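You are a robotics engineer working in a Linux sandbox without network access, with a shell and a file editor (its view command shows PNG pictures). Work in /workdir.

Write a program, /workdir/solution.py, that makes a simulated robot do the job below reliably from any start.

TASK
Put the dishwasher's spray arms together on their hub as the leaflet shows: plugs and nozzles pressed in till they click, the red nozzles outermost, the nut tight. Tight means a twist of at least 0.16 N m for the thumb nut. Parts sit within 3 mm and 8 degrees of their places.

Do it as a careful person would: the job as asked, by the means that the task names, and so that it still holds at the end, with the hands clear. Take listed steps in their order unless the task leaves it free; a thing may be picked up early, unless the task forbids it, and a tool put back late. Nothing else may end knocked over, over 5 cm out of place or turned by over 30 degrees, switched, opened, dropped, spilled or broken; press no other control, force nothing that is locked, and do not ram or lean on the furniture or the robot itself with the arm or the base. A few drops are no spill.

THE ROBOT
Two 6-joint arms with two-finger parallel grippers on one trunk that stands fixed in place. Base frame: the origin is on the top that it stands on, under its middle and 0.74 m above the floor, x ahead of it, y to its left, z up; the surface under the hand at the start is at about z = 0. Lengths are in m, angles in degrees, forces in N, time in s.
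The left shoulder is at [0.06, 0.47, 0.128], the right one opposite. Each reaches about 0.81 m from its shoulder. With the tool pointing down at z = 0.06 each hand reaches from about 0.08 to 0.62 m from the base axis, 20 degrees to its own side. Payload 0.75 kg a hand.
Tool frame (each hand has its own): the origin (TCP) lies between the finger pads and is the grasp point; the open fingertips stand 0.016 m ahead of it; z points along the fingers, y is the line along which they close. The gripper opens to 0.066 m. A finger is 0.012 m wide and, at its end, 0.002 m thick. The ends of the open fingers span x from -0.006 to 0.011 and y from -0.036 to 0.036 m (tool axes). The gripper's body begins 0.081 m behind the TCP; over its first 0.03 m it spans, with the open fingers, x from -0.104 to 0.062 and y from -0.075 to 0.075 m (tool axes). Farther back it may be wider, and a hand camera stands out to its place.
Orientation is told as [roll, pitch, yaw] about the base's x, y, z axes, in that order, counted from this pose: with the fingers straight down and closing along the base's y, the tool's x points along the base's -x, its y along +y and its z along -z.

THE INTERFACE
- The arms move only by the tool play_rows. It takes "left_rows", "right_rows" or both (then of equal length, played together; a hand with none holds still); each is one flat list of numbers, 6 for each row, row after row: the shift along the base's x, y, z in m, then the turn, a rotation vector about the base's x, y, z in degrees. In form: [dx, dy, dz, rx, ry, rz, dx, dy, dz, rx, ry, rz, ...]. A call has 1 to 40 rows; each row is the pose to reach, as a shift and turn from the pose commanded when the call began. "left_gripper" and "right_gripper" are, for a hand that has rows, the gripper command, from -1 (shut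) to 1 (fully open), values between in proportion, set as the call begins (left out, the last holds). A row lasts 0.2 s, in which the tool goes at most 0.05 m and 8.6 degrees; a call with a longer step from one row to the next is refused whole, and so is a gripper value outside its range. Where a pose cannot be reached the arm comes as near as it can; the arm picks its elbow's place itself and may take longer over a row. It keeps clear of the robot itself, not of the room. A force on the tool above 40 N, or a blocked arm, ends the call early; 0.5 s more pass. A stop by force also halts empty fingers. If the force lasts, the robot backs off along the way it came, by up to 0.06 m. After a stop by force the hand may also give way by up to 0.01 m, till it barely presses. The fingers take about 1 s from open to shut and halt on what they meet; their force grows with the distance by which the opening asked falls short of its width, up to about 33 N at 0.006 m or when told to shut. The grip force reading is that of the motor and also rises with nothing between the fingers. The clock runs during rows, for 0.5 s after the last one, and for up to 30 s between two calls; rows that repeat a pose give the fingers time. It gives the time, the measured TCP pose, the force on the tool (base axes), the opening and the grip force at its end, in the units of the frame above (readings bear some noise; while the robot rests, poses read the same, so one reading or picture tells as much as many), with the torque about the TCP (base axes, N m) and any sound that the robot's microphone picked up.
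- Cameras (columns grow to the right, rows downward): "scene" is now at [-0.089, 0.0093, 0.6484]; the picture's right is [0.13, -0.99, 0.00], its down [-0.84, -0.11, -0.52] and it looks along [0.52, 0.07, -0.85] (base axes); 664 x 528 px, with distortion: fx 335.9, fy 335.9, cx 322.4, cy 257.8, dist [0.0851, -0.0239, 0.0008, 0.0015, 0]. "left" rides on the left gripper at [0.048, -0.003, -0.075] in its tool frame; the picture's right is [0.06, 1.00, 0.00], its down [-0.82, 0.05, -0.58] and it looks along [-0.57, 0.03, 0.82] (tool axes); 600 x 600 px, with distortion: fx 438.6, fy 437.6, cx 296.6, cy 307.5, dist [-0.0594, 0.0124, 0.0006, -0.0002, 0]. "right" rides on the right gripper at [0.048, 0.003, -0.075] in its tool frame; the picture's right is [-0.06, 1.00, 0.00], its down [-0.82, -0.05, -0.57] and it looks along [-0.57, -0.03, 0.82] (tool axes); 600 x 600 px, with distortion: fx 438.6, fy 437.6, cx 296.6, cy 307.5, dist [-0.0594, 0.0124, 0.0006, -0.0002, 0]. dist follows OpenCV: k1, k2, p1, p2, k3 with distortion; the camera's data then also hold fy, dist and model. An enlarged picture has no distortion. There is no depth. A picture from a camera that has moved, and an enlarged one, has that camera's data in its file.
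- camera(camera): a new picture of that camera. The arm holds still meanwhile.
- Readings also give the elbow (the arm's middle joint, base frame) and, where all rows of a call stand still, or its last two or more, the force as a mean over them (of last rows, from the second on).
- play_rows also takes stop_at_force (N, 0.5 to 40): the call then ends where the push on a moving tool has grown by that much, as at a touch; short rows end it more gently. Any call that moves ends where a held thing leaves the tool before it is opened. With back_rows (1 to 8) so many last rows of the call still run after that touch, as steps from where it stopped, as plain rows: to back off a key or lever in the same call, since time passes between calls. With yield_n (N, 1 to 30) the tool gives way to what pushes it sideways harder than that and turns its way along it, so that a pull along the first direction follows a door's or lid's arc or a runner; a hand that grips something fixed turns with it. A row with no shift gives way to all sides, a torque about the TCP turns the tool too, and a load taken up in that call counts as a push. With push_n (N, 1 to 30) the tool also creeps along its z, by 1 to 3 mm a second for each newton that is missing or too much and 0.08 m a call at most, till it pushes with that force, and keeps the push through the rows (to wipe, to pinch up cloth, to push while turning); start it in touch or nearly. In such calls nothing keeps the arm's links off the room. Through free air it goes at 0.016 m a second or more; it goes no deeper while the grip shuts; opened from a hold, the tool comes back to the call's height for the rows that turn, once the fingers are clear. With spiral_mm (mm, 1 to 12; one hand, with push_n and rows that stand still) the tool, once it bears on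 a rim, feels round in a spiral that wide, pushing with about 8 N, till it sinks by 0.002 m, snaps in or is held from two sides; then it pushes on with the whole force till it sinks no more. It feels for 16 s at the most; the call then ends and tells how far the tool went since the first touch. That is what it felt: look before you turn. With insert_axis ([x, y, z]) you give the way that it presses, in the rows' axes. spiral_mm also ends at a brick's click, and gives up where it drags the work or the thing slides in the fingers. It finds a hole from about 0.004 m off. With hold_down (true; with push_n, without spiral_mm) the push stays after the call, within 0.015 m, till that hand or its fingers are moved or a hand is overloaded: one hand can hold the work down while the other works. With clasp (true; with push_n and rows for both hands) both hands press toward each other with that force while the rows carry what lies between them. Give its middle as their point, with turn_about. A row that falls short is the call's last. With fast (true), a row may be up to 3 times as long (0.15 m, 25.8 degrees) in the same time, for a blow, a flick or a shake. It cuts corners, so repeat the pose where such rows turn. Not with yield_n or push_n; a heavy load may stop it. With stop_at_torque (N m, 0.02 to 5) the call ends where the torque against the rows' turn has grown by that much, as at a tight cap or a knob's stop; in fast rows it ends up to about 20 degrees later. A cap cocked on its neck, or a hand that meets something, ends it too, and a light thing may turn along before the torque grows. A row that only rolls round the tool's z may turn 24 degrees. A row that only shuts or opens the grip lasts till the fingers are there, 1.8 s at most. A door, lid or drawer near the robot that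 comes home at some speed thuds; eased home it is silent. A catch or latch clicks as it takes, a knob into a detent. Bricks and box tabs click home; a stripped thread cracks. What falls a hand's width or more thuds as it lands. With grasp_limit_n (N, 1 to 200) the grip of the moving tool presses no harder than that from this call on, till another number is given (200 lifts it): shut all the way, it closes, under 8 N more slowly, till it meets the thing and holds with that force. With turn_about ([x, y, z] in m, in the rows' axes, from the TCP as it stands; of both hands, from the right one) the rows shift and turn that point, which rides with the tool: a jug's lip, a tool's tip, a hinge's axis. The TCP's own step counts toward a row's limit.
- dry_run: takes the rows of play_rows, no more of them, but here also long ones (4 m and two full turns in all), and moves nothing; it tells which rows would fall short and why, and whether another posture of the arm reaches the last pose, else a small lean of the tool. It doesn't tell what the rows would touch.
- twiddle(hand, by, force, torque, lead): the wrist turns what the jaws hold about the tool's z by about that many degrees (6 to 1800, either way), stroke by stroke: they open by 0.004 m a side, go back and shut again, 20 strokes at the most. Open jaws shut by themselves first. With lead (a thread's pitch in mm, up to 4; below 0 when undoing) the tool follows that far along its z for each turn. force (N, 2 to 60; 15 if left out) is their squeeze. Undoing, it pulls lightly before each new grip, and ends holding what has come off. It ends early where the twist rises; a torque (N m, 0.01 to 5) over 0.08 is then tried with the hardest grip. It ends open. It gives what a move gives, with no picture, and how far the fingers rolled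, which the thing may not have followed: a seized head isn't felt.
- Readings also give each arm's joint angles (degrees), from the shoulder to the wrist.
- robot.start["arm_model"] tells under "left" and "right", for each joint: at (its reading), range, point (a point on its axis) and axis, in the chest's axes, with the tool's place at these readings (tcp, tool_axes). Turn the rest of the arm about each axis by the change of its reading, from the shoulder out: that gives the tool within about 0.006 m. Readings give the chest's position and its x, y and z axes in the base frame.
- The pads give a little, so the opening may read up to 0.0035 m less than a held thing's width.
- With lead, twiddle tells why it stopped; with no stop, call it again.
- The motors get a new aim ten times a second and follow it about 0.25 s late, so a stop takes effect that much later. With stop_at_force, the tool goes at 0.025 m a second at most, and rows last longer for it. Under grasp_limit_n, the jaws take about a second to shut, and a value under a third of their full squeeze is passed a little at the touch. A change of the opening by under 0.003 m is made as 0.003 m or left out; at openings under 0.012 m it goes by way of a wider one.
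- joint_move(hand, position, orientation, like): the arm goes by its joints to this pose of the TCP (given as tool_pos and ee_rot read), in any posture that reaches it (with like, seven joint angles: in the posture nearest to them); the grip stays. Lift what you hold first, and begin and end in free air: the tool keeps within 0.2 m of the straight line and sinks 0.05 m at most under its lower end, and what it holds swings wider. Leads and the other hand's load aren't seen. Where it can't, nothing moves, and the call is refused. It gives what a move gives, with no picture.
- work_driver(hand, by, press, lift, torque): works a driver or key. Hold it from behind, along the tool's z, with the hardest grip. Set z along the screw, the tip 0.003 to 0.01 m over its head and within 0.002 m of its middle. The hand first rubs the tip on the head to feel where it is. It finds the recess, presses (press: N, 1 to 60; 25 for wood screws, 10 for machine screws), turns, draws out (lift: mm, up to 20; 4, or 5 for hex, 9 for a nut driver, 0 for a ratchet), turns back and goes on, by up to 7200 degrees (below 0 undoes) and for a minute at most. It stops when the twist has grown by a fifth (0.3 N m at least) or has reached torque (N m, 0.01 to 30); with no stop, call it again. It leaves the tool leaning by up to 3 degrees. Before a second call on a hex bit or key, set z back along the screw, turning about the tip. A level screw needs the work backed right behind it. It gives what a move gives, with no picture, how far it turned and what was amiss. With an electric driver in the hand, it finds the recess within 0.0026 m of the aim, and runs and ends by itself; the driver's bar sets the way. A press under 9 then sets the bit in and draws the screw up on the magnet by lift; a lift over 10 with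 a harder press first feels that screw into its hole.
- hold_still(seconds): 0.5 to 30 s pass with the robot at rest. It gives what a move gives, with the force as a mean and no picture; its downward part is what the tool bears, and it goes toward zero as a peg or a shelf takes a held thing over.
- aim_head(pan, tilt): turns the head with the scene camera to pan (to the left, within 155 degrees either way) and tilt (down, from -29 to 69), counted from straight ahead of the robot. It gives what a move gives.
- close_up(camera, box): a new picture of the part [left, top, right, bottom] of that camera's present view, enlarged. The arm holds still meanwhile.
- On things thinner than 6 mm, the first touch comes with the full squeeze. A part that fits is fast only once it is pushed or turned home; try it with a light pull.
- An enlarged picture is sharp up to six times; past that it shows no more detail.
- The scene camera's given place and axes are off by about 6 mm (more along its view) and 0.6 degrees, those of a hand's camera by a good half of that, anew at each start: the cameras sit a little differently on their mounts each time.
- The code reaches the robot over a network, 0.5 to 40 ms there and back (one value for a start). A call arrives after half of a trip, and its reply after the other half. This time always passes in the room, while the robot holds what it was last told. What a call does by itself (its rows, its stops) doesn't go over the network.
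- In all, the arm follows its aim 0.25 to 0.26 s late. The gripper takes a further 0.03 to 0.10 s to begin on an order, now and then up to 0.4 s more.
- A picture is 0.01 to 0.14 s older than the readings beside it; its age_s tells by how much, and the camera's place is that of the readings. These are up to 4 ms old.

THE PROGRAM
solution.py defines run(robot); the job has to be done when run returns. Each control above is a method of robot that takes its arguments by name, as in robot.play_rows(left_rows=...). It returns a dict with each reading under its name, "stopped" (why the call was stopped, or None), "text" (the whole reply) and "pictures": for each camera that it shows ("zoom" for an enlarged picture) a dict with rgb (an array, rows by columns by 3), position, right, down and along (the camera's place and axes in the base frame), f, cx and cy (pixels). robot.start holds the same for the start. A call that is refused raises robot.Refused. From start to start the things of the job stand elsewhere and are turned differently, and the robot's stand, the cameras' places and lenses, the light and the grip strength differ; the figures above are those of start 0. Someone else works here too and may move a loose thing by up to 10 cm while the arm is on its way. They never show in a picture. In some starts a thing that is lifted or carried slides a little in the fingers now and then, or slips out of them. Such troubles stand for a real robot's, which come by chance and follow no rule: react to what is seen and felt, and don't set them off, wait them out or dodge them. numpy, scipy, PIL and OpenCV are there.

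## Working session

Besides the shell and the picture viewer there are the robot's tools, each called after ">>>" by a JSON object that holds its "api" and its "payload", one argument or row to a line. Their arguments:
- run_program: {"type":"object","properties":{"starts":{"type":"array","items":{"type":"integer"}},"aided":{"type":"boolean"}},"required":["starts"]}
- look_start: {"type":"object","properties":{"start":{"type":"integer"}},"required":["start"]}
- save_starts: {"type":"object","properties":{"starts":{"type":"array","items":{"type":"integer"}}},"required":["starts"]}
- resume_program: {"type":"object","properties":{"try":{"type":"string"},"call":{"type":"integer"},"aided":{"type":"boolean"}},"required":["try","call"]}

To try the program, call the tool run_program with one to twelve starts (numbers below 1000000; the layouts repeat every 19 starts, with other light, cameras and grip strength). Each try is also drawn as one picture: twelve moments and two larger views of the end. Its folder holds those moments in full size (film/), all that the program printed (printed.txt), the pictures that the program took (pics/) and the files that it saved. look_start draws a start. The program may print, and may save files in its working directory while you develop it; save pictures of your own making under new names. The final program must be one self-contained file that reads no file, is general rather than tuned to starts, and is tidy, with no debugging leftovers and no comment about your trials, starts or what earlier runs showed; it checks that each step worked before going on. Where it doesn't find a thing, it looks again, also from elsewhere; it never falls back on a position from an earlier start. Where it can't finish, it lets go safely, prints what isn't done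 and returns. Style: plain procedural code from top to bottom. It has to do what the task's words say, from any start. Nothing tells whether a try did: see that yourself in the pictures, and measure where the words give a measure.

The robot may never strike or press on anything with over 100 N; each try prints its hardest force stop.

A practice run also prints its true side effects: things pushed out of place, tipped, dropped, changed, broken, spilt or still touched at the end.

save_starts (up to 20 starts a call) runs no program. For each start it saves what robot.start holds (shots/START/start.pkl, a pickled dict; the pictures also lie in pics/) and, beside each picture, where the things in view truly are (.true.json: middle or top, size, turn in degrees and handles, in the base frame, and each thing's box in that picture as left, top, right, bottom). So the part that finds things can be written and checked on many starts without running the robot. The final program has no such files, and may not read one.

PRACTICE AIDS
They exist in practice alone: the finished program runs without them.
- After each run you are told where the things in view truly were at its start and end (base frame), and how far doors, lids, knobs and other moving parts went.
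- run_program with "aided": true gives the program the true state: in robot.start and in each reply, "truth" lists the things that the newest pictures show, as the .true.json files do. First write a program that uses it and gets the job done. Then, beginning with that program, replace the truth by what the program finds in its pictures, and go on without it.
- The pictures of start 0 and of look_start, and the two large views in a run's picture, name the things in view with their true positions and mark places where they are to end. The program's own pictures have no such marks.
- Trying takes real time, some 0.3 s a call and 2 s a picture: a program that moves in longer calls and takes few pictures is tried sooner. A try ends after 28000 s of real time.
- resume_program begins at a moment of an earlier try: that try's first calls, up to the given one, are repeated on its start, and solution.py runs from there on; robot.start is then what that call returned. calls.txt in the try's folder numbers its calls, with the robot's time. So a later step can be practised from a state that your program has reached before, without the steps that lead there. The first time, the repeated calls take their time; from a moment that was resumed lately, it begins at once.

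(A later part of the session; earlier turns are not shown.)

```bash
cd /workdir/src; cat d_arm.py f_plan.py
```

```text
# ---------------------------------------------------------------- the arms

DOWN = np.diag([-1.0, 1.0, -1.0])
TIP = np.array([3.3, 0.0, 16.2])
JOINTS = [0, 1, 3, 4, 5, 6]
FRICTION = np.array([0.18, 0.52, 0.45, 0.2, 0.22, 0.25])
STIFFNESS = np.array([43.0, 265.0, 227.0, 10.0, 37.0, 10.0])
TOO_SMALL = np.array([0.25, 0.15, 0.25, 0, 0, 0.5])
TRAVEL_HEIGHT = 185
FULL_OPENING = 66


def read_pose(reply, name):
    axes = Rotation.from_euler("xyz", reply[name + "_ee_rot"], degrees=True).as_matrix()
    return pose(1000 * np.array(reply[name + "_tool_pos"]), axes @ DOWN)


def camera_pose(picture):
    axes = np.stack([picture["right"], picture["down"], picture["along"]], 1)
    return pose(1000 * np.array(picture["position"]), Rotation.from_matrix(axes).as_matrix())


def set_up_arm(name, start):
    """An arm's 'error' holds its joint offsets, its base's shift and its camera's misfit."""
    model = start["arm_model"][name]
    shoulder, elbow, wrist = 1000 * np.array(model["point"])[[1, 3, 5]]
    upper = elbow - shoulder
    outward = turn(z=heading(wrist - shoulder))[:, 0]
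    return dict(
        name=name, shoulder=shoulder + 1000 * np.array(start["chest position"]),
        links=(norm(upper), norm(wrist - elbow), norm(1000 * np.array(model["tcp"]) - wrist)),
        rise=heading([upper @ outward, upper[2]]) + model["at"][1],
        range=np.array(model["range"])[JOINTS], error=np.zeros(15), aim=None, held=None, calibrated=False,
        slack=np.c_[np.zeros(6), FRICTION], slack_doubt=np.tile(np.diag([0.15, 0.13]) ** 2, (6, 1, 1)),
        mount=inv(read_pose(start, name)) @ camera_pose(start["pictures"][name]))


def take_readings(reply):
    for name, arm in arms.items():
        arm["q"] = inverse(arm, read_pose(reply, name))
        arm["width"], arm["angles"] = 1000 * reply[name + "_width"], list(reply[name + "_joint angles"])
    return reply


def order(arm, control, **arguments):
    """Call a control that moves this arm. After a stop, its commanded pose is no longer known."""
    try:
        reply = take_readings(getattr(job["robot"], control)(**arguments))
    except job["robot"].Refused as refusal:
        raise Trouble(f"a move of the {arm['name']} arm was refused: {refusal}")
    if any(word in str(reply.get("heard")) for word in ("snap", "click")):
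        job["clicked"] = True
    if reply["stopped"]:
        arm["aim"] = None
        raise Trouble(f"the {arm['name']} arm was stopped: {reply['stopped']}")
    return reply


def forward(arm, q):
    upper, fore, hand = arm["links"]
    base = turn(z=-q[0])
    elbow = base @ turn(y=q[1] + q[2] - 90)
    axes = elbow @ turn(x=-q[3]) @ turn(y=q[4]) @ turn(x=-q[5]) @ turn(y=90)
    place = upper * (base @ turn(y=q[1] - arm["rise"]))[:, 0] + fore * elbow[:, 0]
    return pose(arm["shoulder"] + place + hand * axes[:, 2], axes)


def inverse(arm, T):
    upper, fore, hand = arm["links"]
    wrist = T[:3, 3] - hand * T[:3, 2] - arm["shoulder"]
    span = min(norm(wrist), upper + fore - 0.01)
    corners = np.array([upper ** 2 - fore ** 2 + span ** 2, span ** 2 - upper ** 2 - fore ** 2])
    lift, bend = np.degrees(np.arccos(np.clip(corners / (2 * upper * np.array([span, fore])), -1, 1)))
    slope = heading([norm(wrist[:2]), wrist[2]]) + lift
    q = np.array([-heading(wrist), arm["rise"] - slope, bend + 90 - arm["rise"], 0, 0, 0])
    M = turn(y=90 - q[1] - q[2]) @ turn(z=q[0]) @ T[:3, :3] @ turn(y=-90)
    q[3:] = heading([-M[2, 0], -M[1, 0]]), tilt_of(M[::-1, ::-1]), heading([M[0, 2], -M[0, 1]])
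    if abs(q[3]) > 90:
        q[3:] = wrap(q[3] + 180), -q[4], wrap(q[5] + 180)
    return q


def tool_at(arm, q=None):
    """Where the tool truly is when the joints read q."""
    q = arm["q"] if q is None else q
    return pose(arm["error"][6:9]) @ forward(arm, q + arm["error"][:6])


def camera_at(arm, q):
    return tool_at(arm, q) @ arm["mount"] @ nudge(arm["error"][9:])


def joints_for(arm, T):
    return inverse(arm, pose(-arm["error"][6:9]) @ T) - arm["error"][:6]


def reachable(arm, T, least_bend=36):
    """Inside the joints' ranges, off the wrist's dead point and with the elbow kept from the side walls."""
    q = joints_for(arm, T)
    inside = (q > arm["range"][:, 0] + 6) & (q < arm["range"][:, 1] - 6)
    elbow_out = 300 * np.sin(np.radians(-q[1])) * np.sin(np.radians(q[0])) * np.sign(arm["shoulder"][1])
    return bool(inside.all() and abs(q[0]) < 105 and least_bend < q[2] < 160 and abs(q[3]) < 80 and q[4] > 15
                and elbow_out < 55)


def jacobian(arm, q, point):
    """Shift of a point of the tool, and the tool's turn, for a degree of each joint."""
    T = tool_at(arm, q)
    columns = []
    for step in 0.01 * np.eye(6):
        moved = tool_at(arm, q + step)
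        columns.append(np.r_[apply(moved, point) - apply(T, point), change_of(moved @ inv(T))[3:]])
    return 100 * np.array(columns).T


def sag(arm, q):
    """How far the arm's own weight pulls each joint past its command."""
    upper, fore = np.cos(np.radians([arm["rise"] - q[1], q[1] + q[2] - 90]))
    sideways = np.sin(np.radians(q[3])) * np.sin(np.radians(q[4])) * fore
    return np.array([0, 0.65 * upper + 0.54 * fore, 0.06 * upper + 0.5 * fore, -0.73 * sideways, 0, 0])


def learn_slack(arm, offset, side):
    """Update each joint's bias and friction from where it came to rest beside its command."""
    for joint in np.flatnonzero(side):
        doubt, ways = arm["slack_doubt"][joint], np.array([1, -side[joint]])
        gain = doubt @ ways / (ways @ doubt @ ways + 0.2 ** 2)
        arm["slack"][joint] += gain * np.clip(offset[joint] - ways @ arm["slack"][joint], -0.5, 0.5)
        doubt -= np.outer(gain, ways @ doubt)
    arm["slack"][:, 1] = np.clip(arm["slack"][:, 1], 0.3 * FRICTION, 2 * FRICTION)


def rows_to(arm, aims):
    rows = [np.r_[(T - arm["aim"])[:3, 3] / 1000, change_of(T @ inv(arm["aim"]))[3:]] for T in aims]
    return {arm["name"] + "_rows": np.ravel(rows).tolist()}


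def drive(arm, path, opening=None, push=None, touching=False, **options):
    """Play joint angles, a row each, making up for sag, friction and a push (N, one a row)."""
    name, start = arm["name"], arm["q"]
    steps = np.diff(np.vstack([start, path]), axis=0)
    travelled = np.abs(path[-1] - start).max()
    arm["slack"][:, 0] *= np.exp(-travelled / 40)
    arm["slack_doubt"] += np.diag([min(0.02 + 0.003 * travelled, 0.12), 0.005]) ** 2
    bias, friction = arm["slack"].T
    commands, side = [], np.zeros(6)
    for q, step, force in zip(path, steps, np.zeros((len(path), 3)) if push is None else push):
        side = np.where(np.abs(step) > 0.002, np.sign(step), side) * (np.abs(steps).sum(0) > 0.04)
        give = 3.283 * force @ jacobian(arm, q, TIP)[:3] / STIFFNESS - sag(arm, q)
        commands.append(q + give - bias + friction * side)
    last = commands[-1]
    if not touching:
        commands += [last, last, last - friction * side]
    if opening is not None:
        options[name + "_gripper"] = gripper_command(opening)
    aims = within_row_limits(arm["aim"], [forward(arm, q) for q in commands])
    for first in range(0, len(aims), 40):
        reply = order(arm, "play_rows", **rows_to(arm, aims[first:first + 40]), **options)
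        arm["aim"] = aims[first:first + 40][-1]
    if not touching:
        if np.abs(arm["q"] - path[-1]).max() > 3.5:
            arm["aim"] = None
            raise Trouble(f"the {name} arm did not get to where it was sent")
        learn_slack(arm, arm["q"] - last + give, side)
    return reply


def gripper_command(opening):
    return float(np.clip(2 * opening / FULL_OPENING - 1, -1, 1))


def set_fingers(arm, opening):
    order(arm, "play_rows", **{arm["name"] + "_rows": [0] * 6, arm["name"] + "_gripper": gripper_command(opening)})


def roll(arm, angle):
    """Turn the wrist alone, clockwise as seen from behind; gives the twist that it then bears."""
    parts = np.linspace(0, angle, int(abs(angle) / 23.5) + 2)[1:]
    rows = [np.r_[0, 0, 0, part * arm["aim"][:3, 2]] for part in parts]
    reply = order(arm, "play_rows", **{arm["name"] + "_rows": np.ravel(rows).tolist()})
    arm["aim"] = arm["aim"] @ pose(axes=turn(z=angle))
    lag = arm["q"][5] - inverse(arm, arm["aim"])[5]
    return (np.radians(lag) * STIFFNESS[5] - arm["aim"][:3, 2] @ reply[arm["name"] + "_wrist_torque"]) / 2


def take_command(arm):
    """Rows count from the commanded pose, which is not read out: a short move by the joints sets it."""
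    q = joints_for(arm, raised(tool_at(arm), 15))
    aim = forward(arm, np.clip(q, arm["range"][:, 0] + 6, arm["range"][:, 1] - 6))
    angles = Rotation.from_matrix(aim[:3, :3] @ DOWN).as_euler("xyz", degrees=True)
    order(arm, "joint_move", hand=arm["name"], position=(aim[:3, 3] / 1000).tolist(), orientation=angles.tolist(),
          like=arm["angles"])
    arm["aim"] = aim


def within_row_limits(start, aims):
    rows = []
    for T in aims:
        change = change_of(inv(start) @ T)
        count = int(max(norm(change[:3]) / 49, norm(change[3:]) / 8.4)) + 1
        rows += [start @ nudge(change * k / count) for k in range(1, count + 1)]
        start = T
    return rows


def round_shoulder(arm, T):
    """A pose as bearing, distance and height from the shoulder, and three turns of the tool."""
    offset = T[:3, 3] - arm["shoulder"]
    axes = Rotation.from_matrix(turn(z=-heading(offset)) @ T[:3, :3] @ DOWN)
    return np.r_[heading(offset), norm(offset[:2]), offset[2], axes.as_euler("XYZ", degrees=True)]


def from_shoulder(arm, numbers):
    bearing = turn(z=numbers[0])
    axes = bearing @ Rotation.from_euler("XYZ", numbers[3:], degrees=True).as_matrix() @ DOWN
    return pose(arm["shoulder"] + bearing @ [numbers[1], 0, numbers[2]], axes)


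def between(arm, start, goal, stride):
    """Poses that lead round the shoulder from start to goal and ease in at the end."""
    a, b = round_shoulder(arm, start), round_shoulder(arm, goal)
    length = norm([np.radians(b[0] - a[0]) * max(a[1], b[1]), *(b - a)[1:3]])
    angle = norm(b[3:] - a[3:] + [0, 0, b[0] - a[0]])
    strides = max(length / stride, angle / 7.5)
    weights = [0.5] + [1] * int(np.ceil(strides - 1.15)) + [0.5, 0.15] if length > 3 or angle > 3 else [1, 0.3]
    return [from_shoulder(arm, a + (b - a) * part) for part in np.cumsum(weights) / sum(weights)]


def spare_small_moves(arm, goal, point):
    """The pose near goal that brings the point there without tiny moves of the sticky joints."""
    q = joints_for(arm, goal)
    free = np.abs(q - arm["q"]) >= TOO_SMALL
    weights = np.array([1, 1, 0.4, 0.6, 0.6, 0.3])
    J = jacobian(arm, q, point) * weights[:, None]
    change = np.where(free, 0, arm["q"] - q)
    change[free] = np.linalg.lstsq(J[:, free], -J @ change, rcond=None)[0]
    return tool_at(arm, q + change)


def move(arm, *goals, stride=42, point=TIP, **options):
    """Move the tool through these poses."""
    start, poses = tool_at(arm), []
    for goal in (*goals[:-1], spare_small_moves(arm, goals[-1], point)):
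        poses += between(arm, start, goal, stride)
        start = goal
    return drive(arm, [joints_for(arm, T) for T in poses], **options)


def travel(arm, goal, height=TRAVEL_HEIGHT, **options):
    """Go up, across at a height that clears the work, and down to the goal."""
    start = tool_at(arm)
    corners = [raised(T, height - apply(T, TIP)[2]) for T in (start, goal) if apply(T, TIP)[2] < height - 5]
    return move(arm, *corners, goal, **options)


def backed_off(T, distance):
    """A grip's pose drawn back, halfway between its own line and the steepest way that its fingers allow."""
    way = np.array([0, 0, 1]) - T[2, 1] * T[:3, 1] - T[:3, 2]
    return pose(distance * way / norm(way)) @ T


def clears_own_base(arm, T):
    """For a pose close to the shoulder, ask the robot whether the arm gets there."""
    inward = (arm["shoulder"] - T[:3, 3]) * [1, 1, 0]
    if norm(inward) > 240:
        return True
    poses = between(arm, tool_at(arm), backed_off(T, 150), 60)[::2] + [backed_off(T, 30), pose(3 * inward / norm(inward)) @ T]
    aims = [forward(arm, joints_for(arm, T)) for T in poses]
    return "every row is in reach" in job["robot"].dry_run(**rows_to(arm, aims))["text"]


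def tool_pose(tip, yaw, lean=0.0):
    """The fingertips at tip, closing level across the heading yaw and leaning toward it."""
    return pose(tip, turn(z=yaw) @ turn(y=-lean) @ DOWN) @ pose(-TIP)


def bearing_of(arm, place):
    return heading(np.asarray(place)[:2] - arm["shoulder"][:2])


def park(arm):
    goal = tool_pose([*(arm["shoulder"][:2] + [270, 0]), 240], 0)
    if norm((tool_at(arm) - goal)[:3, 3]) > 40:
        travel(arm, goal, opening=None if arm["held"] else FULL_OPENING)


def make_room_for(arm):
    for other in arms.values():
        if other is not arm:
            park(other)


# ---------------------------------------------------------------- choosing how to hold and where to go

BODY = np.array([[-104, -75, -200], [66, 75, -81]])
CAMERA = np.array([[25, -25, -100], [72, 25, -62]])
FINGER_TIP = np.array([[-1.7, 0], [8.4, 1.8]])
FINGER_ROOT = np.array([[-25, 0], [21, 31.5]])
LEANS = (0, 12, 24, 35, 44, 54, -12, -24, -36)
CAMERA_AXIS = np.array([-0.57, 0, 0.82])
NO_ROOM = 20


def corners_of(box):
    return np.array(np.meshgrid(*box.T)).reshape(3, -1).T


def fixtures(trays):
    """Points on the trays' rims and collars and on the robot's post and bases, and fences beyond the trays."""
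    right, left = trays
    points = [along_line(np.r_[a, 12], np.r_[b, 12])[0] for tray in trays for a, b in zip(tray, np.roll(tray, 1, 0))]
    axes = turn(z=heading(right[1] - right[0]))
    collared = [thing for thing in known_things() if thing["hand"] == "right" and tilt_of(thing["T"]) < 20]
    rows = np.array([thing["T"][:3, 3] @ axes for thing in collared]).reshape(-1, 3)
    points += [circle(8, 11, 8) + axes @ [u, v, 0] for u in rows[:, 0] for v in rows[:, 1]]
    for z in range(10, 330, 20):
        points.append(circle(50, z))
        points += [circle(100 if z < 40 else 70, z, 24) + arm["shoulder"] * [1, 1, 0] for arm in arms.values() if z < 180]
        points.append(grid((left[:, 0].max() + 30 + 0.3 * z, left[:, 1].min() - 40), (left[:, 0].max() + 30 + 0.3 * z, 600), 25) + [0, 0, z])
        for y in max(585, left[:, 1].max() + 30), min(-585, right[:, 1].min() - 180):
            points.append(grid((100, y), (600, y), 25) + [0, 0, z])
    for z in (20, 50, 80, 120):
        points.append(grid((330, right[:, 1].min() - 200), (600, right[:, 1].min() - 10 - 0.2 * z), 25) + [0, 0, z])
    return np.vstack(points)


def surroundings(places, *but):
    points = np.vstack([job["fixtures"], *[apply(thing["T"], thing["shape"]["points"][::2]) for thing in known_things(*but)]])
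    return points[KDTree(np.atleast_2d(places)[:, :2]).query(points[:, :2])[0] < 260]


def gap_to(points, low, high):
    return norm(np.maximum(np.maximum(low - points, points - high), 0), axis=1).min(initial=100)


def pose_cost(arm, T, points, width, opening):
    """How awkward a pose of the tool is: out of easy reach, or tight among the points round it."""
    if not (reachable(arm, T) and reachable(arm, raised(T, TRAVEL_HEIGHT - apply(T, TIP)[2]), 25)):
        return np.inf
    q, local = joints_for(arm, T), apply(inv(T), points)
    body = min(gap_to(local, *BODY), gap_to(local, *CAMERA), apply(T, corners_of(BODY))[:, 2].min() - TRAY_FLOOR)
    back = np.clip((TIP[2] - local[:, 2]) / 66, 0, 1)[:, None, None]
    low, high = (FINGER_TIP + (FINGER_ROOT - FINGER_TIP) * back + [[0, width / 2], [0, opening / 2]]).transpose(1, 0, 2)
    local[:, 1] = np.abs(local[:, 1])
    fingers = gap_to(local, np.c_[low, np.full(len(low), -81)], np.c_[high, np.full(len(low), TIP[2])])
    fingers = min(fingers, 2 + min(apply(T, finger_corners(opening, side))[:, 2].min() for side in (1, -1)))
    tight = 0.3 * max(4 - fingers, 0) ** 2 + 0.12 * max(14 - body, 0) ** 2
    awkward = abs(q[5]) / 90 + max(62 - q[2], 0) / 10 + max(45 - q[4], 0) / 15 + max(abs(q[3]) - 45, 0) / 15
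    awkward += 0.7 * max(45 - q[2], 0)
    return tight + awkward + (1 + T[2, 2]) * 6 + abs(T[2, 1]) * 4


def widths_of(thing):
    """The width that the fingers close on, and how wide they open round it."""
    width = 2 * thing["shape"]["radius"]
    return width, min(width + (14 if width > 20 else 5 if on_its_side(thing["T"]) else 9), FULL_OPENING)


def grips(thing):
    """Poses of the tool in which its pads lie flat on the sides of a thing."""
    shape, T = thing["shape"], thing["T"]
    low = T[2, 3] + shape["tips"] if tilt_of(T) < 45 else lowest_point(shape, T) + 2
    if on_its_side(T):
        ways = [(heading(T[:3, 2]) + yaw, lean, side) for yaw in (0, 180) for lean in LEANS
                for side in (0, 12, -12, 24, -24)]
    else:
        yaws = (0, 180) if "boss" in shape else range(0, 360, 15)
        ways = [(heading(T[:3, 0]) + yaw, lean, 0) for yaw in yaws for lean in LEANS]
    for yaw, lean, side in ways:
        axes = turn(z=yaw) @ turn(x=side) @ turn(y=-lean) @ DOWN
        room = middle_of(thing)[2] - low - abs(axes[2, :2]) @ [5, widths_of(thing)[1] / 2]
        depth = np.clip(room / -axes[2, 2], 1, 12)
        yield pose(middle_of(thing), axes) @ pose((0 if thing["kind"] == "nut" else -TIP[0], 0, depth - TIP[2]))


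def seat_cost(thing, goal, tool):
    """A spray arm goes on across the right arm's line of reach, which brings both its ends within that reach.
    The nut needs an upright hand. A hand sees the most of a spray arm when its fingers close along it."""
    if "boss" in thing["shape"]:
        return (wrap(heading(goal[:3, 0]) - bearing_of(arms["right"], goal[:3, 3]) - 90, 180) / 12) ** 2
    if thing["kind"] == "nut" and tool[2, 2] > -0.997:
        return np.inf
    return 4 * (1 - (tool[:3, 1] @ the(thing["goes on"])["T"][:3, 0]) ** 2) * (thing["goes on"] != "hub")


def best_goal(arm, thing, hold, goals):
    """Of goals, each a pose of the thing and a price (None on its seat), the best for this hold: its cost and pose."""
    best, points = (np.inf, None), surroundings(np.array([goal[:3, 3] for goal, _ in goals]), thing)
    for goal, price in goals:
        T = goal @ inv(hold)
        price = seat_cost(thing, goal, T) if price is None else price
        if price < best[0] and T[2, 2] < -0.5 and T[2, :3] @ CAMERA_AXIS < -0.3:
            best = cheapest([best, (price + pose_cost(arm, T, points, *widths_of(thing)), goal)])
    return best


def tried_before(thing, T):
    """A price that makes the next try come at a thing from another side."""
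    return 4 * sum(np.trace(T[:3, :3].T @ tried[:3, :3]) > 2.9 for tried in thing["tried"])


def best_grip(arm, thing, goals):
    """The best grip on a thing from which one of the goals can be reached: its cost, and its pose or None."""
    points = surroundings(middle_of(thing), thing)
    costed = [(pose_cost(arm, T, points, *widths_of(thing)), T) for T in grips(thing)]
    costed = [(cost + tried_before(thing, T), T) for cost, T in costed if cost < NO_ROOM]
    best, onward = (np.inf, None), {}
    for cost, T in sorted(costed, key=lambda pair: pair[0]):
        if cost >= best[0]:
            break
        hold = inv(T) @ thing["T"]
        slant = tuple(np.round(10 * hold[:3, 2])) + (round(hold[1, 1]) * ("boss" in thing["shape"]),)
        if slant not in onward:
            onward[slant] = best_goal(arm, thing, hold, goals)[0]
        if onward[slant] < min(NO_ROOM, best[0] - cost) and clears_own_base(arm, T):
            best = (cost + onward[slant], T)
    return best


def all_round(T, price):
    """Goals that leave a part's turn about its own axis free."""
    return [(T @ pose(axes=turn(z=angle)), price) for angle in range(0, 360, 15)]


def goals_for(thing):
    return all_round(seat_of(thing), None)


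def clear_places(arm, thing):
    """The few roomiest places, on the table or a tray, within the arm's easy reach."""
    places = grid((140, -560), (460, 560), 10)
    places = places[np.abs(norm(places[:, :2] - arm["shoulder"][:2], axis=1) - 350) < 80]
    points = np.vstack([job["fixtures"], *[apply(other["T"], other["shape"]["points"]) for other in known_things(thing)]])
    room = KDTree(points[:, :2]).query(places[:, :2])[0]
    for place in places[peaks(room * (room > thing["shape"]["radius"] + 25), places, 72, 6)]:
        on_tray = any(cv2.pointPolygonTest(tray.astype(np.float32), place[:2], False) > 0 for tray in job["trays"])
        yield place + [0, 0, TRAY_FLOOR * on_tray]


def rests_for(arm, thing):
    """The best ways to put a part down in the clear, priced by how easily it is taken to its seat from there."""
    if "boss" in thing["shape"]:
        return [(thing["came from"], 0)]
    priced = {True: [], False: []}
    for place in clear_places(arm, thing):
        for T in (np.eye(4), *tumbles_of(thing["shape"])[:24:2]):
            cost = min(best_grip(arm, dict(thing, T=pose(place) @ T), goals_for(thing))[0], 2 * NO_ROOM)
            priced[bool(tilt_of(T) < 20)].append((cost / 4, pose(place) @ T))
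    upright, lying = (sorted(priced[key], key=lambda pair: pair[0]) for key in (True, False))
    topples = 6 * ("head" in thing["shape"])
    return [goal for price, T in [(price + topples, T) for price, T in upright[:2]] + lying[:10] for goal in all_round(T, price)]
```

```bash
cd /workdir/src; cat g_hands.py
```

```text
# ---------------------------------------------------------------- picking and placing

SLIDES = sorted(product((0, 4, -4), (0, 4, -4), range(-30, 31, 6)), key=lambda slide: norm(np.divide(slide, (4, 4, 9))))


def check_grip(arm):
    thing = arm["held"]
    if thing and abs(arm["width"] - arm["closed_on"]) > 4:
        arm["held"] = None
        raise Trouble(f"the {thing['kind']} slipped out of the fingers")


def slid(arm, x, z, angle):
    """The hold after the part has slid and pivoted between the pads."""
    middle = apply(arm["hold"], [0, 0, arm["held"]["shape"]["grip"]])
    return pose(middle + [x, 0, z], turn(y=angle)) @ pose(-middle) @ arm["hold"]


def look(arm):
    """A picture from a hand. What the hand holds may have slid, so it is measured in that picture."""
    view, thing = past_fingers(photo(arm), arm), arm["held"]
    if thing:
        check_grip(arm)
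        tool, best = tool_at(arm), dict(share=0.0)
        thing["T"] = tool @ arm["hold"]
        own_view = view_for(view, thing)
        for slide in SLIDES:
            match = fit(own_view, thing["shape"], tool @ slid(arm, *slide), (2, 2, 2, 2), (12, 8, 5, 3, 2))
            best = match if match["share"] > best["share"] + 0.03 else best
            if best["share"] > 0.7:
                break
        if best["share"] < 0.5:
            raise Trouble(f"the {thing['kind']} cannot be made out between the fingers")
        note("hold", change_of(inv(tool) @ best["T"] @ inv(arm["hold"])), best["share"], best["count"], slide)
        thing["T"], arm["hold"] = best["T"], inv(tool) @ best["T"]
    return view


def spot(view, thing, window=15):
    """Find a resting thing in a hand's picture near where it was. A spray arm on the hub may have rocked."""
    square_up()
    rocks = bool(thing["base"])
    match = sight(view, thing, window, (5, 1.5, 1.3, 3) if rocks else (5, 1, 0.5, 3))
    note("spot", thing["kind"], (match.get("T", thing["T"]) - thing["T"])[:3, 3], change_of(match.get("T", thing["T"]) @ inv(thing["T"]))[3:], match["share"], match.get("count"))
    if match["share"] < (0.65 if rocks else 0.55):
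        raise Trouble(f"the {thing['kind']} is not where it was")
    if rocks:
        shift_thing(thing["base"], pose((match["T"] - thing["T"])[:3, 3] * [1, 1, 0]) @ thing["base"]["T"])
    shift_thing(thing, match["T"])


def follow(view, thing):
    """Keep track of a thing that was just seen and may now be mostly hidden."""
    match = fit(view_for(view, thing), thing["shape"], thing["T"], (1.5, 2, 0.6, 2), (20, 12, 8, 5, 3, 2))
    note("follow", thing["kind"], (match["T"] - thing["T"])[:3, 3], change_of(match["T"] @ inv(thing["T"]))[3:], match["share"], match["count"])
    if match["share"] > 0.6:
        shift_thing(thing, match["T"])


def dipped(arm, q, depth, point):
    """The joints with the shoulder alone turned, so far that this point of the tool sinks by depth."""
    return q - np.eye(6)[1] * depth / jacobian(arm, q, point)[2, 1]


def miss_of(arm, goal, point, gap=0):
    """How far to the side and above its goal a point of the tool gets by sinking through the gap."""
    above = (apply(tool_at(arm), point) - apply(goal, point))[2]
    q = dipped(arm, arm["q"], above * (gap > 0), point)
    return norm((apply(tool_at(arm, q), point) - apply(goal, point))[:2]), above - gap


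def settle(arm, goal, within, point=TIP, gap=0):
    """Move until the readings put this point of the tool at its goal, or in line with it a gap above."""
    hover = tool_at(arm, dipped(arm, joints_for(arm, goal), -gap, point))
    for attempt in range(10):
        move(arm, hover, stride=10, point=point)
        aside, above = miss_of(arm, goal, point, gap)
        if aside < within + 0.04 * attempt and abs(above) < (2 if gap else 1) + 0.1 * attempt:
            break
        if attempt > 1 and max(aside, above) > 4:
            raise Trouble(f"something is in the {arm['name']} hand's way")
    note("settle", attempt, aside, above)


def relax(arm):
    """Stop pushing, without moving."""
    drive(arm, [arm["q"]] * 2, touching=True)


def take(arm, thing, grip):
    """Pick a thing up with this grip, looking at it twice on the way down."""
    hold = inv(grip) @ thing["T"]
    width, opening = widths_of(thing)
    thing["tried"].append(grip)
    make_room_for(arm)
    travel(arm, backed_off(grip, 60), opening=min(opening + 25, FULL_OPENING))
    spot(look(arm), thing, 25)
    move(arm, backed_off(thing["T"] @ inv(hold), 24), stride=25)
    spot(look(arm), thing, 8)
    grip = thing["T"] @ inv(hold)
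    move(arm, backed_off(grip, 16), opening=opening)
    settle(arm, grip, 1)
    set_fingers(arm, 0)
    note("width", arm["width"], width, apply(inv(grip) @ tool_at(arm), TIP) - TIP)
    if not -4.5 < arm["width"] - width < 2:
        set_fingers(arm, opening)
        raise Trouble(f"the fingers did not close on the {thing['kind']}")
    hold = inv(tool_at(arm)) @ thing["T"]
    hold[1, 3] -= apply(hold, [0, 0, thing["shape"]["grip"]])[1]
    arm.update(held=thing, hold=hold, closed_on=arm["width"])
    thing.update({"hand": arm["name"], "came from": thing["T"]})
    move(arm, raised(tool_at(arm), 30), stride=10)
    check_grip(arm)


def let_go(arm, push=0):
    """Open the fingers, after pressing what they hold home with up to this force."""
    thing, arm["held"] = arm["held"], None
    if push:
        press(arm, push)
    relax(arm)
    set_fingers(arm, widths_of(thing)[1])


def bear_down(arm, path, push):
    """Follow a path of joint angles and bear down at its end with this force."""
    forces = [0] * len(path) + [push / 3, 2 * push / 3, push, push]
    return drive(arm, path + [path[-1]] * 4, push=np.outer(forces, [0, 0, -1]), touching=True)


def dip(arm, depth, push, point=TIP):
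    """Sink by the shoulder alone, so that friction keeps the other joints where they were lined up."""
    depths = np.linspace(0, depth, int(depth / 2.5) + 2)[1:]
    return bear_down(arm, [dipped(arm, arm["q"], depth, point) for depth in depths], push)


def press(arm, most):
    """Push straight down, harder and harder until something clicks, and ease off again."""
    start, job["clicked"] = tool_at(arm), False
    for push in range(8, most + 1, 4):
        q = joints_for(arm, raised(start, max((tool_at(arm) - start)[2, 3], -12)))
        reply = drive(arm, [q] * 4, push=np.outer(push + np.array([-3, -1.5, 0, 0]), [0, 0, -1]), touching=True)
        note("press", push, apply(tool_at(arm), TIP) - apply(start, TIP), reply[arm["name"] + "_contact_force"], arm["width"])
        if job["clicked"] or norm(reply[arm["name"] + "_contact_force"]) > 0.85 * most:
            break
    drive(arm, [q] * 4, push=np.outer(push * np.array([0.6, 0.3, 0, 0]), [0, 0, -1]), touching=True)


def foot_of(arm):
    """Where in the tool the held part's origin is."""
    return arm["hold"][:3, 3]


def set_down(arm, rests):
    """Put the held part down in one of these ways. If need be, it pivots between the pads as it lands."""
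    thing = arm["held"]
    for angle in sorted(range(-36, 37, 12), key=abs):
        hold = slid(arm, 0, 0, angle)
        cost, goal = best_goal(arm, thing, hold, rests)
        if cost < NO_ROOM:
            break
    else:
        raise Trouble(f"there is no way to put the {thing['kind']} down as it is held")
    travel(arm, raised(goal, 20) @ inv(hold))
    check_grip(arm)
    settle(arm, goal @ inv(hold), 1.5, gap=4)
    dip(arm, 6, 1.5)
    thing["T"] = pose((tool_at(arm) @ hold - goal)[:3, 3] * [1, 1, 0]) @ goal
    let_go(arm)
    move(arm, backed_off(tool_at(arm), 30), stride=10)


def fetch(thing):
    """Pick a part up so that it can be put on its seat. One that lies awkwardly is first put down another way."""
    for _ in range(3):
        for arm in sorted(arms.values(), key=lambda arm: arm["name"] != thing["hand"]):
            cost, grip = best_grip(arm, thing, goals_for(thing))
            note("grip", thing["kind"], arm["name"], cost, None if grip is None else (180 - tilt_of(grip), joints_for(arm, grip)))
            if grip is not None:
                take(arm, thing, grip)
                return arm
        arm = arms[thing["hand"]]
        rests = [] if "boss" in thing["shape"] else rests_for(arm, thing)
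        note("rests", np.array([rest[1] for rest in rests[::24]]))
        grip = best_grip(arm, thing, rests)[1] if rests else None
        if grip is None:
            break
        take(arm, thing, grip)
        set_down(arm, rests)
    raise Trouble(f"there is no way to take the {thing['kind']} as it lies")


def entry_of(thing):
    """How far above its seat a part can catch: on its hole's rim, or on the step in the spindle."""
    return thing["shape"].get("entry", SPINDLE_STEP - thing["seat"][2, 3])


def height_over_seat(thing):
    return (inv(seat_of(thing)) @ thing["T"])[2, 3]


def rocking(thing):
    """How far a spray arm sinks at a part's seat as it rocks on the spindle under a push."""
    return 0.05 * abs(thing["seat"][0, 3])


def in_hole(view, thing):
    """Whether the stem of the held plug or nozzle is in its hole, seen while its push rocks the spray arm."""
    base, side = the(thing["goes on"]), np.sign(thing["seat"][0, 3])
    view, edge = view_for(view, base), pose((16 * side, 0, 0))
    rocked = [edge @ pose(axes=turn(y=rock * side, z=spin)) @ inv(edge) for spin in (0, 3, -3) for rock in (3, 0)]
    matches = [fit(view, base["shape"], base["T"] @ T, (1.5, 2, 1.3, 2), (20, 12, 8, 5, 3, 2)) for T in rocked]
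    best = max(matches, key=lambda match: match["share"])
    foot = (inv(best["T"] @ thing["seat"]) @ thing["T"])[:3, 3]
    note("in hole", thing["kind"], int(thing["seat"][0, 3]), thing["seat"][:3, :3] @ foot, change_of(inv(base["T"]) @ best["T"]), best["share"], best["count"])
    return best["share"] > 0.6 and best["count"] > 12 and norm(foot[:2]) < 1.5 and foot[2] < entry_of(thing) - 1.2


def peek_past(arm, T, target):
    """The pose, shifted on the level until the camera sees the target past the held part."""
    thing, eye, options = arm["held"], apply(T, arm["mount"][:3, 3]), []
    points, into_part = surroundings(target, thing), inv(T @ arm["hold"])
    for x, y in product((-0.2, -0.28, -0.36), (0, 0.25, -0.25, 0.5, -0.5)):
        ray = T[:3, :3] @ [x, y, 1]
        shift = target - eye - ray * (target - eye)[2] / ray[2]
        if not hidden_by(thing["shape"], apply(into_part, circle(8) + target - shift), apply(into_part, eye)).any():
            options.append((3 * abs(y) - 8 * x + pose_cost(arm, pose(shift) @ T, points, 0, 0), pose(shift) @ T))
    cost, peek = cheapest(options)
    if cost > 2 * NO_ROOM:
        raise Trouble(f"there is no way to look past the {thing['kind']} as it is held")
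    return peek


def centre_on_stud(view, nut):
    """The narrow arm sits loosely on the spindle, so the nut's seat is set by the stud itself."""
    base = the(nut["goes on"])
    match = fit(view, STUD, pose(apply(seat_of(nut), [0, 0, entry_of(nut)])), (1.5, 0.5, 0.3, 0.1), (12, 8, 5, 3, 2))
    note("stud", (inv(base["T"]) @ match["T"])[:3, 3], match["share"], match["count"])
    if match["share"] > 0.7:
        nut["seat"][:2, 3] = (inv(base["T"]) @ match["T"])[:2, 3]


def line_up(arm, offset):
    """Look past the held part at its seat, then bring it in line with that (but for an offset), just clear of it."""
    def tool_over_entry(height):
        return pose(offset) @ seat_of(thing) @ pose((0, 0, entry_of(thing) + height)) @ inv(arm["hold"])

    thing, base = arm["held"], the(arm["held"]["goes on"])
    on_hub, roomy = base is the("hub"), "boss" in thing["shape"]
    gap = 4 + (SPINDLE_TOP - SPINDLE_STEP) * on_hub
    square_up()
    cost, goal = best_goal(arm, thing, arm["hold"], goals_for(thing))
    if cost >= NO_ROOM:
        raise Trouble(f"there is no way to put the {thing['kind']} in place as it is held")
    thing["seat"] = inv(base["T"]) @ goal
    travel(arm, peek_past(arm, tool_over_entry(gap + 22), apply(tool_over_entry(gap - 4), foot_of(arm))))
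    view = look(arm)
    spot(view, base)
    if thing["kind"] == "nut":
        centre_on_stud(view, thing)
    move(arm, tool_over_entry(gap + (16 if roomy else 8)), stride=15)
    for attempt in range(7):
        settle(arm, tool_over_entry(0), 1 if roomy else 0.5, foot_of(arm), gap)
        view = look(arm)
        if not on_hub:
            follow(view, base)
        aside, above = miss_of(arm, tool_over_entry(0), foot_of(arm), gap)
        note("lined up", aside, above)
        if aside < (1.4 if roomy else 0.8) + 0.1 * attempt and abs(above) < 3:
            return
    raise Trouble(f"the {thing['kind']} could not be lined up")


def inspect(arm, thing, find_base=spot):
    """Look at a part that was let go on its base; gives how high it stands over its seat."""
    view, shape = look(arm), thing["shape"].get("head", thing["shape"])
    find_base(view, thing["base"])
    view, seat = view_for(view, thing), seat_of(thing)
    matches = [fit(view, shape, raised(seat, height), (0.7, 2, 3, 3)) for height in range(0, 10, 3)]
    best = max(matches, key=lambda match: match["share"])
    note("inspect", thing["kind"], change_of(inv(seat) @ best["T"]), best["share"], best["count"])
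    if best["share"] < 0.5 or tilt_of(inv(seat) @ best["T"]) > 8 + 2 * (inv(seat) @ best["T"])[2, 3]:
        raise Trouble(f"the {thing['kind']} is not on its seat")
    thing["T"] = best["T"]
    return height_over_seat(thing)
```

```bash
cd /workdir/src; cat e_look.py
```

```text
# ---------------------------------------------------------------- finding the parts

ZONES = {"left": ((110, 60), (560, 580)), "middle": ((110, -250), (560, 250)), "right": ((110, -620), (560, -80))}
TRAY_FLOOR = 4.75


def photo(arm):
    picture = job["robot"].camera(camera=arm["name"])["pictures"][arm["name"]]
    return make_view(picture, camera_at(arm, arm["q"]))


def known_things(*but):
    return [thing for thing in things if thing["T"] is not None and all(thing is not other for other in but)]


def the(kind):
    return next(thing for thing in things if thing["kind"] == kind)


def shift_thing(thing, T):
    """Note a thing's new pose; what sits on it goes along."""
    for other in things:
        if other["base"] is thing:
            shift_thing(other, T @ inv(thing["T"]) @ other["T"])
    thing["T"] = T


def seat_of(thing):
    return the(thing["goes on"])["T"] @ thing["seat"]


def middle_of(thing):
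    return apply(thing["T"], [0, 0, thing["shape"]["grip"]])


def past_fingers(view, arm):
    return covered(view, [apply(tool_at(arm), finger_corners(arm["width"], side)) for side in (1, -1)])


def in_doubt(thing):
    """Whether a part has been picked up and is now neither in a hand nor known to be on its seat."""
    return "came from" in thing and not thing["base"] and all(thing is not arm["held"] for arm in arms.values())


def rides_on(thing, base):
    return bool(thing["base"]) and (thing["base"] is base or rides_on(thing["base"], base))


def view_for(view, thing):
    """A view of a thing with what is in the way: the things near it and those that ride on it.
    The heads of its finished plugs or nozzles count as its own edges."""
    near = [other for other in known_things(thing) if norm((middle_of(other) - middle_of(thing))[:2]) < 170]
    riders = [other for other in near if rides_on(other, thing)]
    return dict(view, lenient=True,
                others=[(other["shape"], other["T"]) for other in near if not rides_on(other, thing)],
                riders=[(other["shape"], inv(thing["T"]) @ other["T"]) for other in riders],
                heads=[(other["shape"]["head"], other["seat"]) for other in riders
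                       if other["base"] is thing and other["done"] and "head" in other["shape"]])


def square_up():
    """Note the hub as upright and the finished parts as square on their seats. The spray arms keep their turn."""
    for thing in known_things():
        if thing["done"]:
            place = seat_of(thing)[:3, 3] if thing["base"] else thing["T"][:3, 3] * [1, 1, 0]
            shift_thing(thing, pose(place, turn(z=heading(thing["T"][:3, 0]))))


def spun(T, shape, angles):
    """The pose turned about the upright line through the shape's middle."""
    middle = apply(T, [0, 0, shape["grip"]])
    return [pose(middle, turn(z=angle)) @ pose(-middle) @ T for angle in angles]


def tumbles_of(shape):
    """The other ways in which a small part can rest on the origin: on its side or on its head."""
    lying = pose((0, 0, shape["radius"]), turn(y=90)) @ pose((0, 0, -shape["grip"]))
    head_down = [] if shape.get("reversible") else [pose((0, 0, shape["height"]), turn(y=180))]
    return spun(lying, shape, range(0, 360, 15)) + head_down


def lowest_point(shape, T):
    return T[2, 3] + min(0, shape["height"] * T[2, 2]) - shape["radius"] * norm(T[:2, 2])


def grounded(view, shape, T):
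    """The pose slid along the line of sight until it rests on the tray or the table, whichever shows round it."""
    around = circle(shape["radius"] + 4, count=24) + apply(T, [0, 0, shape["grip"]]) * [1, 1, 0] + [0, 0, 3]
    pixels = project(view, around)
    seen = ~hidden_by(shape, apply(inv(T), around), apply(inv(T), view["T"][:3, 3]), 1) & (sample(view["free"], pixels) > 0)
    floor = TRAY_FLOOR * (sample(colour_mask(view, "blue"), pixels[seen]).sum() > 0.6 * seen.sum())
    ray = apply(T, [0, 0, shape["grip"]]) - view["T"][:3, 3]
    return pose(ray / ray[2] * (floor - lowest_point(shape, T))) @ T


def best_match(view, shape, hits, spread, reaches):
    """Fit each hit and keep the best of those with enough edge in sight. A part on its side may rest askew."""
    best = dict(share=0.0, score=0.0)
    for score, T in hits:
        match = fit(view, shape, T, np.maximum(spread, np.multiply((0, 2, 4, 6), on_its_side(T))), reaches)
        if match["count"] >= 25 and match["share"] + score > best["share"] + best["score"]:
            best = dict(match, guess=T, score=score)
    return best


def scan(view, thing, low, high):
    """The best match for a loose thing between these corners of the table, however it lies, and its quality.
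    A part that was last handled may be on its seat after all, so that is left out."""
    shape, places = thing["shape"], grid(low, high, thing["shape"]["step"]) + [0, 0, 3]
    if thing["kind"] != "hub":
        others = known_things(thing) + [dict(other, T=pose(shift) @ seat_of(other)) for other in things
                                        if in_doubt(other) for shift in circle(9, count=6)]
        view = covered(view, [apply(other["T"], solid) for other in others for solid in other["shape"]["solids"]])
    elif thing["T"] is not None:
        view = dict(view_for(view, thing), others=[], lenient=False)
    if "boss" in shape:
        hits = [hit for _, T in search(view, shape["boss"], [np.eye(4)], places, 4)
                for hit in search(view, shape, spun(T, shape, np.arange(-90, 90, 1.5)), grid((-2, -2), (2, 2), 2))]
    else:
        hits = search(view, shape, [np.eye(4)], places, 4)
        if thing["kind"] != "hub" and max([0] + [score for score, _ in hits]) < 0.33:
            hits += search(view, shape, tumbles_of(shape), places, 4)
    match = best_match(view, shape, hits, (3, 3, 2, 2), (4, 3, 2, 2))
    if match["share"] < 0.55 or match["score"] < 0.15:
        return 0, None
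    return match["share"] + match["score"], grounded(view, shape, match["guess"])


def scene_views():
    """With the arms out of the way, enlarged pictures of the table's left, middle and right."""
    robot, views = job["robot"], {}
    for arm in arms.values():
        park(arm)
    picture = robot.camera(camera="scene")["pictures"]["scene"]
    whole = make_view(picture, camera_pose(picture))
    for name, (low, high) in ZONES.items():
        pixels = project(whole, np.array([[x, y, 20] for x, y in (low, high, (low[0], high[1]), (high[0], low[1]))]))
        box = np.clip([pixels.min(0), pixels.max(0)], 0, np.array(whole["free"].shape[::-1]) - 1)
        zoom = robot.close_up(camera="scene", box=box.ravel().astype(int).tolist())["pictures"]["zoom"]
        views[name] = make_view(zoom, camera_pose(zoom))
    return whole, views


def find_trays(view):
    """The outlines of the two biggest blue patches in the middle of the table, the right one first."""
    places = grid((130, -620), (580, 620), 4) + [0, 0, 8]
    blue = sample(colour_mask(view, "tray"), project(view, places)).reshape(len(np.unique(places[:, 1])), -1)
    patches = cv2.findContours(cv2.morphologyEx(blue.astype(np.uint8), cv2.MORPH_OPEN, np.ones((2, 2))),
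                               cv2.RETR_EXTERNAL, cv2.CHAIN_APPROX_SIMPLE)[0]
    boxes = [cv2.boxPoints(cv2.minAreaRect(patch)) * 4 + [130, -620] for patch in sorted(patches, key=cv2.contourArea)[-2:]]
    return sorted(boxes, key=lambda box: box[:, 1].mean())


def survey():
    """With the scene camera, find the hub, the turn of the spray arms on it, and the loose parts."""
    whole, views = scene_views()
    loose = [thing for thing in things[1:] if not thing["base"] and all(thing is not arm["held"] for arm in arms.values())]
    for thing in loose:
        thing["T"] = None
    for thing in sorted([the("hub"), *loose], key=lambda thing: (in_doubt(thing), list(SHAPES).index(thing["kind"]))):
        found = scan(views[thing["shape"]["zone"]], thing, *ZONES[thing["shape"]["zone"]])
        if found[0] < 1.05 and thing["kind"] != "hub":
            found = max(found, scan(views["middle"], thing, *ZONES["middle"]), key=lambda pair: pair[0])
        note("survey", thing["kind"], found[0], *(() if found[1] is None else (apply(found[1], [0, 0, thing["shape"]["grip"]]), tilt_of(found[1]))))
        if found[1] is not None:
            shift_thing(thing, found[1])
            thing["doubt"] = 8
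        if thing["kind"] == "hub":
            find_turns(views["middle"])
    if "fixtures" not in job:
        job["trays"] = find_trays(whole)
        job["fixtures"] = fixtures(job["trays"])


def find_turns(view):
    """The spray arms spin on the spindle; find how those that are on it point."""
    above = []
    for thing in (the("narrow arm"), the("wide arm")):
        if thing["base"]:
            shape, place = thing["shape"], thing["base"]["T"][:3, 3] + thing["seat"][:3, 3]
            level = pose(place, turn(z=heading(thing["T"][:3, 0])))
            for _, T in search(dict(view, others=above), shape, spun(level, shape, np.arange(-90, 90, 1.5)), grid((-4, -4), (4, 4), 2)):
                note("turn", thing["kind"], wrap(heading(T[:3, 0]) - heading(thing["T"][:3, 0])), _)
                shift_thing(thing, pose(place, T[:3, :3]))
                thing["seat"] = inv(thing["base"]["T"]) @ thing["T"]
            above = [(shape, thing["T"])]


def hunt(thing):
    """Look all over the table for a missing thing with the hands' cameras, until it is found."""
    for arm in sorted(arms.values(), key=lambda arm: arm["name"] != thing["hand"]):
        make_room_for(arm)
        for x, y in (200, 100), (380, 130), (200, 300), (400, 330), (330, 480):
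            target = np.array([x, y * np.sign(arm["shoulder"][1]), 0])
            travel(arm, viewpoint(arm, target, 10, 0, 0, 15), opening=None if arm["held"] else FULL_OPENING)
            quality, T = scan(past_fingers(photo(arm), arm), thing, target[:2] - 160, target[:2] + 160)
            note("hunt", thing["kind"], target, quality, None if T is None else T[:3, 3])
            if quality > 1:
                shift_thing(thing, T)
                return


def sight(view, thing, window, spread, heights=(0,)):
    """Look for a thing within window of where it was and as it lay."""
    shape, T, view = thing["shape"], thing["T"], view_for(view, thing)
    if tilt_of(T) < 20:
        shape = shape.get("head", shape)
    angles = np.arange(-9, 9.1, 1.5) if "boss" in shape else (-12, 0, 12) if on_its_side(T) else (0,)
    rests = [raised(rest, height) for rest in spun(T, shape, angles) for height in heights]
    hits = search(view, shape, rests, grid((-window, -window), (window, window), shape["step"]), 4, 6)
    return best_match(view, shape, [(0, guess) for _, guess in [(0, T), *hits]], spread, (16, 12, 8, 5, 3, 2))


# ---------------------------------------------------------------- learning where the hands truly are

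ERROR_SPREAD = np.array([1, 0.7, 0.7, 2, 2, 2, 8, 8, 3, 4, 4, 4, 0.4, 0.4, 0.4])
HUB_VIEWS = [(10, 0, 0, 18), (25, 20, 60, 12), (10, -15, 105, 22), (35, 0, 0, 10), (25, -20, -60, 22), (10, 15, -105, 14)]
TRAY_VIEWS = [(5, -12, -70, 15), (-5, 0, 0, 15), (10, 12, 70, 15)]


def viewpoint(arm, target, lean, side, roll, below):
    """A pose well above the work that shows the camera the target, as near to these angles as the arm gets."""
    changes = [(share, extra) for share in (1, 0.7, 0.4, 0) for extra in range(-30, 25, 6)]
    for share, extra in sorted(changes, key=lambda change: abs(change[1]) - 50 * change[0]):
        axes = turn(z=bearing_of(arm, target)) @ turn(x=share * side) @ turn(y=-lean - extra) @ turn(z=share * roll) @ DOWN
        ray = axes @ turn(y=-below)[:, 2]
        T = pose(target - axes @ arm["mount"][:3, 3] - 290 * ray, axes)
        T = pose(ray * min((TRAVEL_HEIGHT + 15 - apply(T, TIP)[2]) / ray[2], 0)) @ T
        if pose_cost(arm, T, job["fixtures"], 0, 0) < NO_ROOM / 2:
            return T
    raise Trouble(f"the {arm['name']} hand cannot get a view of the work")


def sighting(view, shape, match):
    """What a match says of the shape's pose as the camera sees it, and how firmly."""
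    seen = inv(view["T"]) @ match["T"] @ pose((0, 0, shape["grip"]))
    noise = inv(match["weight"] + 1e-6 * np.eye(6)) + np.diag([0.15, 0.15, 0.15, 0.1, 0.1, 0.1]) ** 2
    noise[:3, :3] += np.outer(inv(seen)[:3, 3], inv(seen)[:3, 3]) * (0.1 / shape["radius"]) ** 2
    return inv(seen), np.linalg.cholesky(inv(noise)).T


def sight_fingers(view, arm):
    """Match the fingers, first to the outline of what is black and then to the picture itself."""
    shape, spread = finger_shape(arm["width"]), (4, 4, 0.3, 0.3)
    black = np.dstack([cv2.GaussianBlur(200 * (view["rgb"].max(2) < 70).astype(np.float32), (0, 0), 1)] * 3)
    rough = fit(dict(view, soft=black), shape, tool_at(arm), spread, (40, 30, 20, 12, 8, 5, 3))
    match = fit(view, shape, rough["T"], spread, (2, 2))
    return [sighting(view, shape, match)] if match["share"] > 0.8 else []


def solve_errors(arm, marks, looks, fingers):
    """Fit the arm's errors and the places of the marks to all sightings; gives each sighting's misfit."""
    def misfits(numbers):
        arm["error"] = numbers[:15]
        for mark, (x, y, angle) in zip(marks, numbers[15:].reshape(-1, 3)):
            mark["T"] = pose((x, y, 0)) @ spun(mark["first"], mark["shape"], [angle])[0]
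        middles = [mark["T"] @ pose((0, 0, mark["shape"]["grip"])) for mark in marks]
        rows = [firmness @ change_of(back @ inv(arm["mount"] @ nudge(numbers[9:15]))) for back, firmness in fingers]
        for q, sightings in looks:
            camera = inv(camera_at(arm, q))
            rows += [firmness @ change_of(back @ camera @ middles[k]) for k, back, firmness in sightings]
        return np.concatenate([*rows, numbers / spreads])

    spreads = np.r_[ERROR_SPREAD, np.ravel([(mark["doubt"], mark["doubt"], 5) for mark in marks])]
    start = np.r_[arm["error"], np.ravel([(*(middle_of(mark) - middle_of(dict(mark, T=mark["first"])))[:2], 0) for mark in marks])]
    result = least_squares(misfits, start, x_scale=spreads, loss="soft_l1", f_scale=2, ftol=1e-3, max_nfev=25)
    return norm(misfits(result.x)[:-len(spreads)].reshape(-1, 6), axis=1)


def calibrate(arm):
    """Look at the fingers, the hub and the arm's own tray from several sides and fit the arm's errors to that."""
    marks = [thing for thing in known_things() if thing["shape"]["zone"] in ("middle", arm["name"])]
    for mark in marks:
        mark["first"] = mark["T"]
    looks, fingers, arm["error"] = [], [], np.zeros(15)
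    for number, angles in enumerate(HUB_VIEWS + TRAY_VIEWS):
        wanted = [0] if number < len(HUB_VIEWS) else range(1, len(marks))
        target = np.mean([middle_of(marks[k]) for k in wanted], axis=0) + [0, 0, 20]
        travel(arm, viewpoint(arm, target, *angles), opening=FULL_OPENING if number < len(HUB_VIEWS) else 40)
        view = photo(arm)
        fingers += sight_fingers(view, arm)
        looks.append((arm["q"], []))
        for k in wanted:
            window, heights = (50, range(-32, 33, 8)) if number < 2 else (20, (-8, 0, 8))
            match = sight(past_fingers(view, arm), marks[k], window, (10, 10, 3, 3), heights)
            if match["share"] > 0.55 and match["count"] > 40:
                looks[-1][1].append((k, *sighting(view, marks[k]["shape"], match)))
            elif k == 0:
                raise Trouble("the hub is not where it was")
        misfits = solve_errors(arm, marks, looks, fingers)
    note("calibrated", arm["name"], arm["error"], misfits)
    agreed = misfits[len(fingers):] < 11
    if len(fingers) < 3 or agreed[:len(HUB_VIEWS)].sum() < len(HUB_VIEWS) - 1 or agreed.sum() < len(HUB_VIEWS) + 4:
        raise Trouble(f"the {arm['name']} hand's views do not agree")
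    for mark in marks:
        mark["doubt"] = 1
    arm["calibrated"] = True
```

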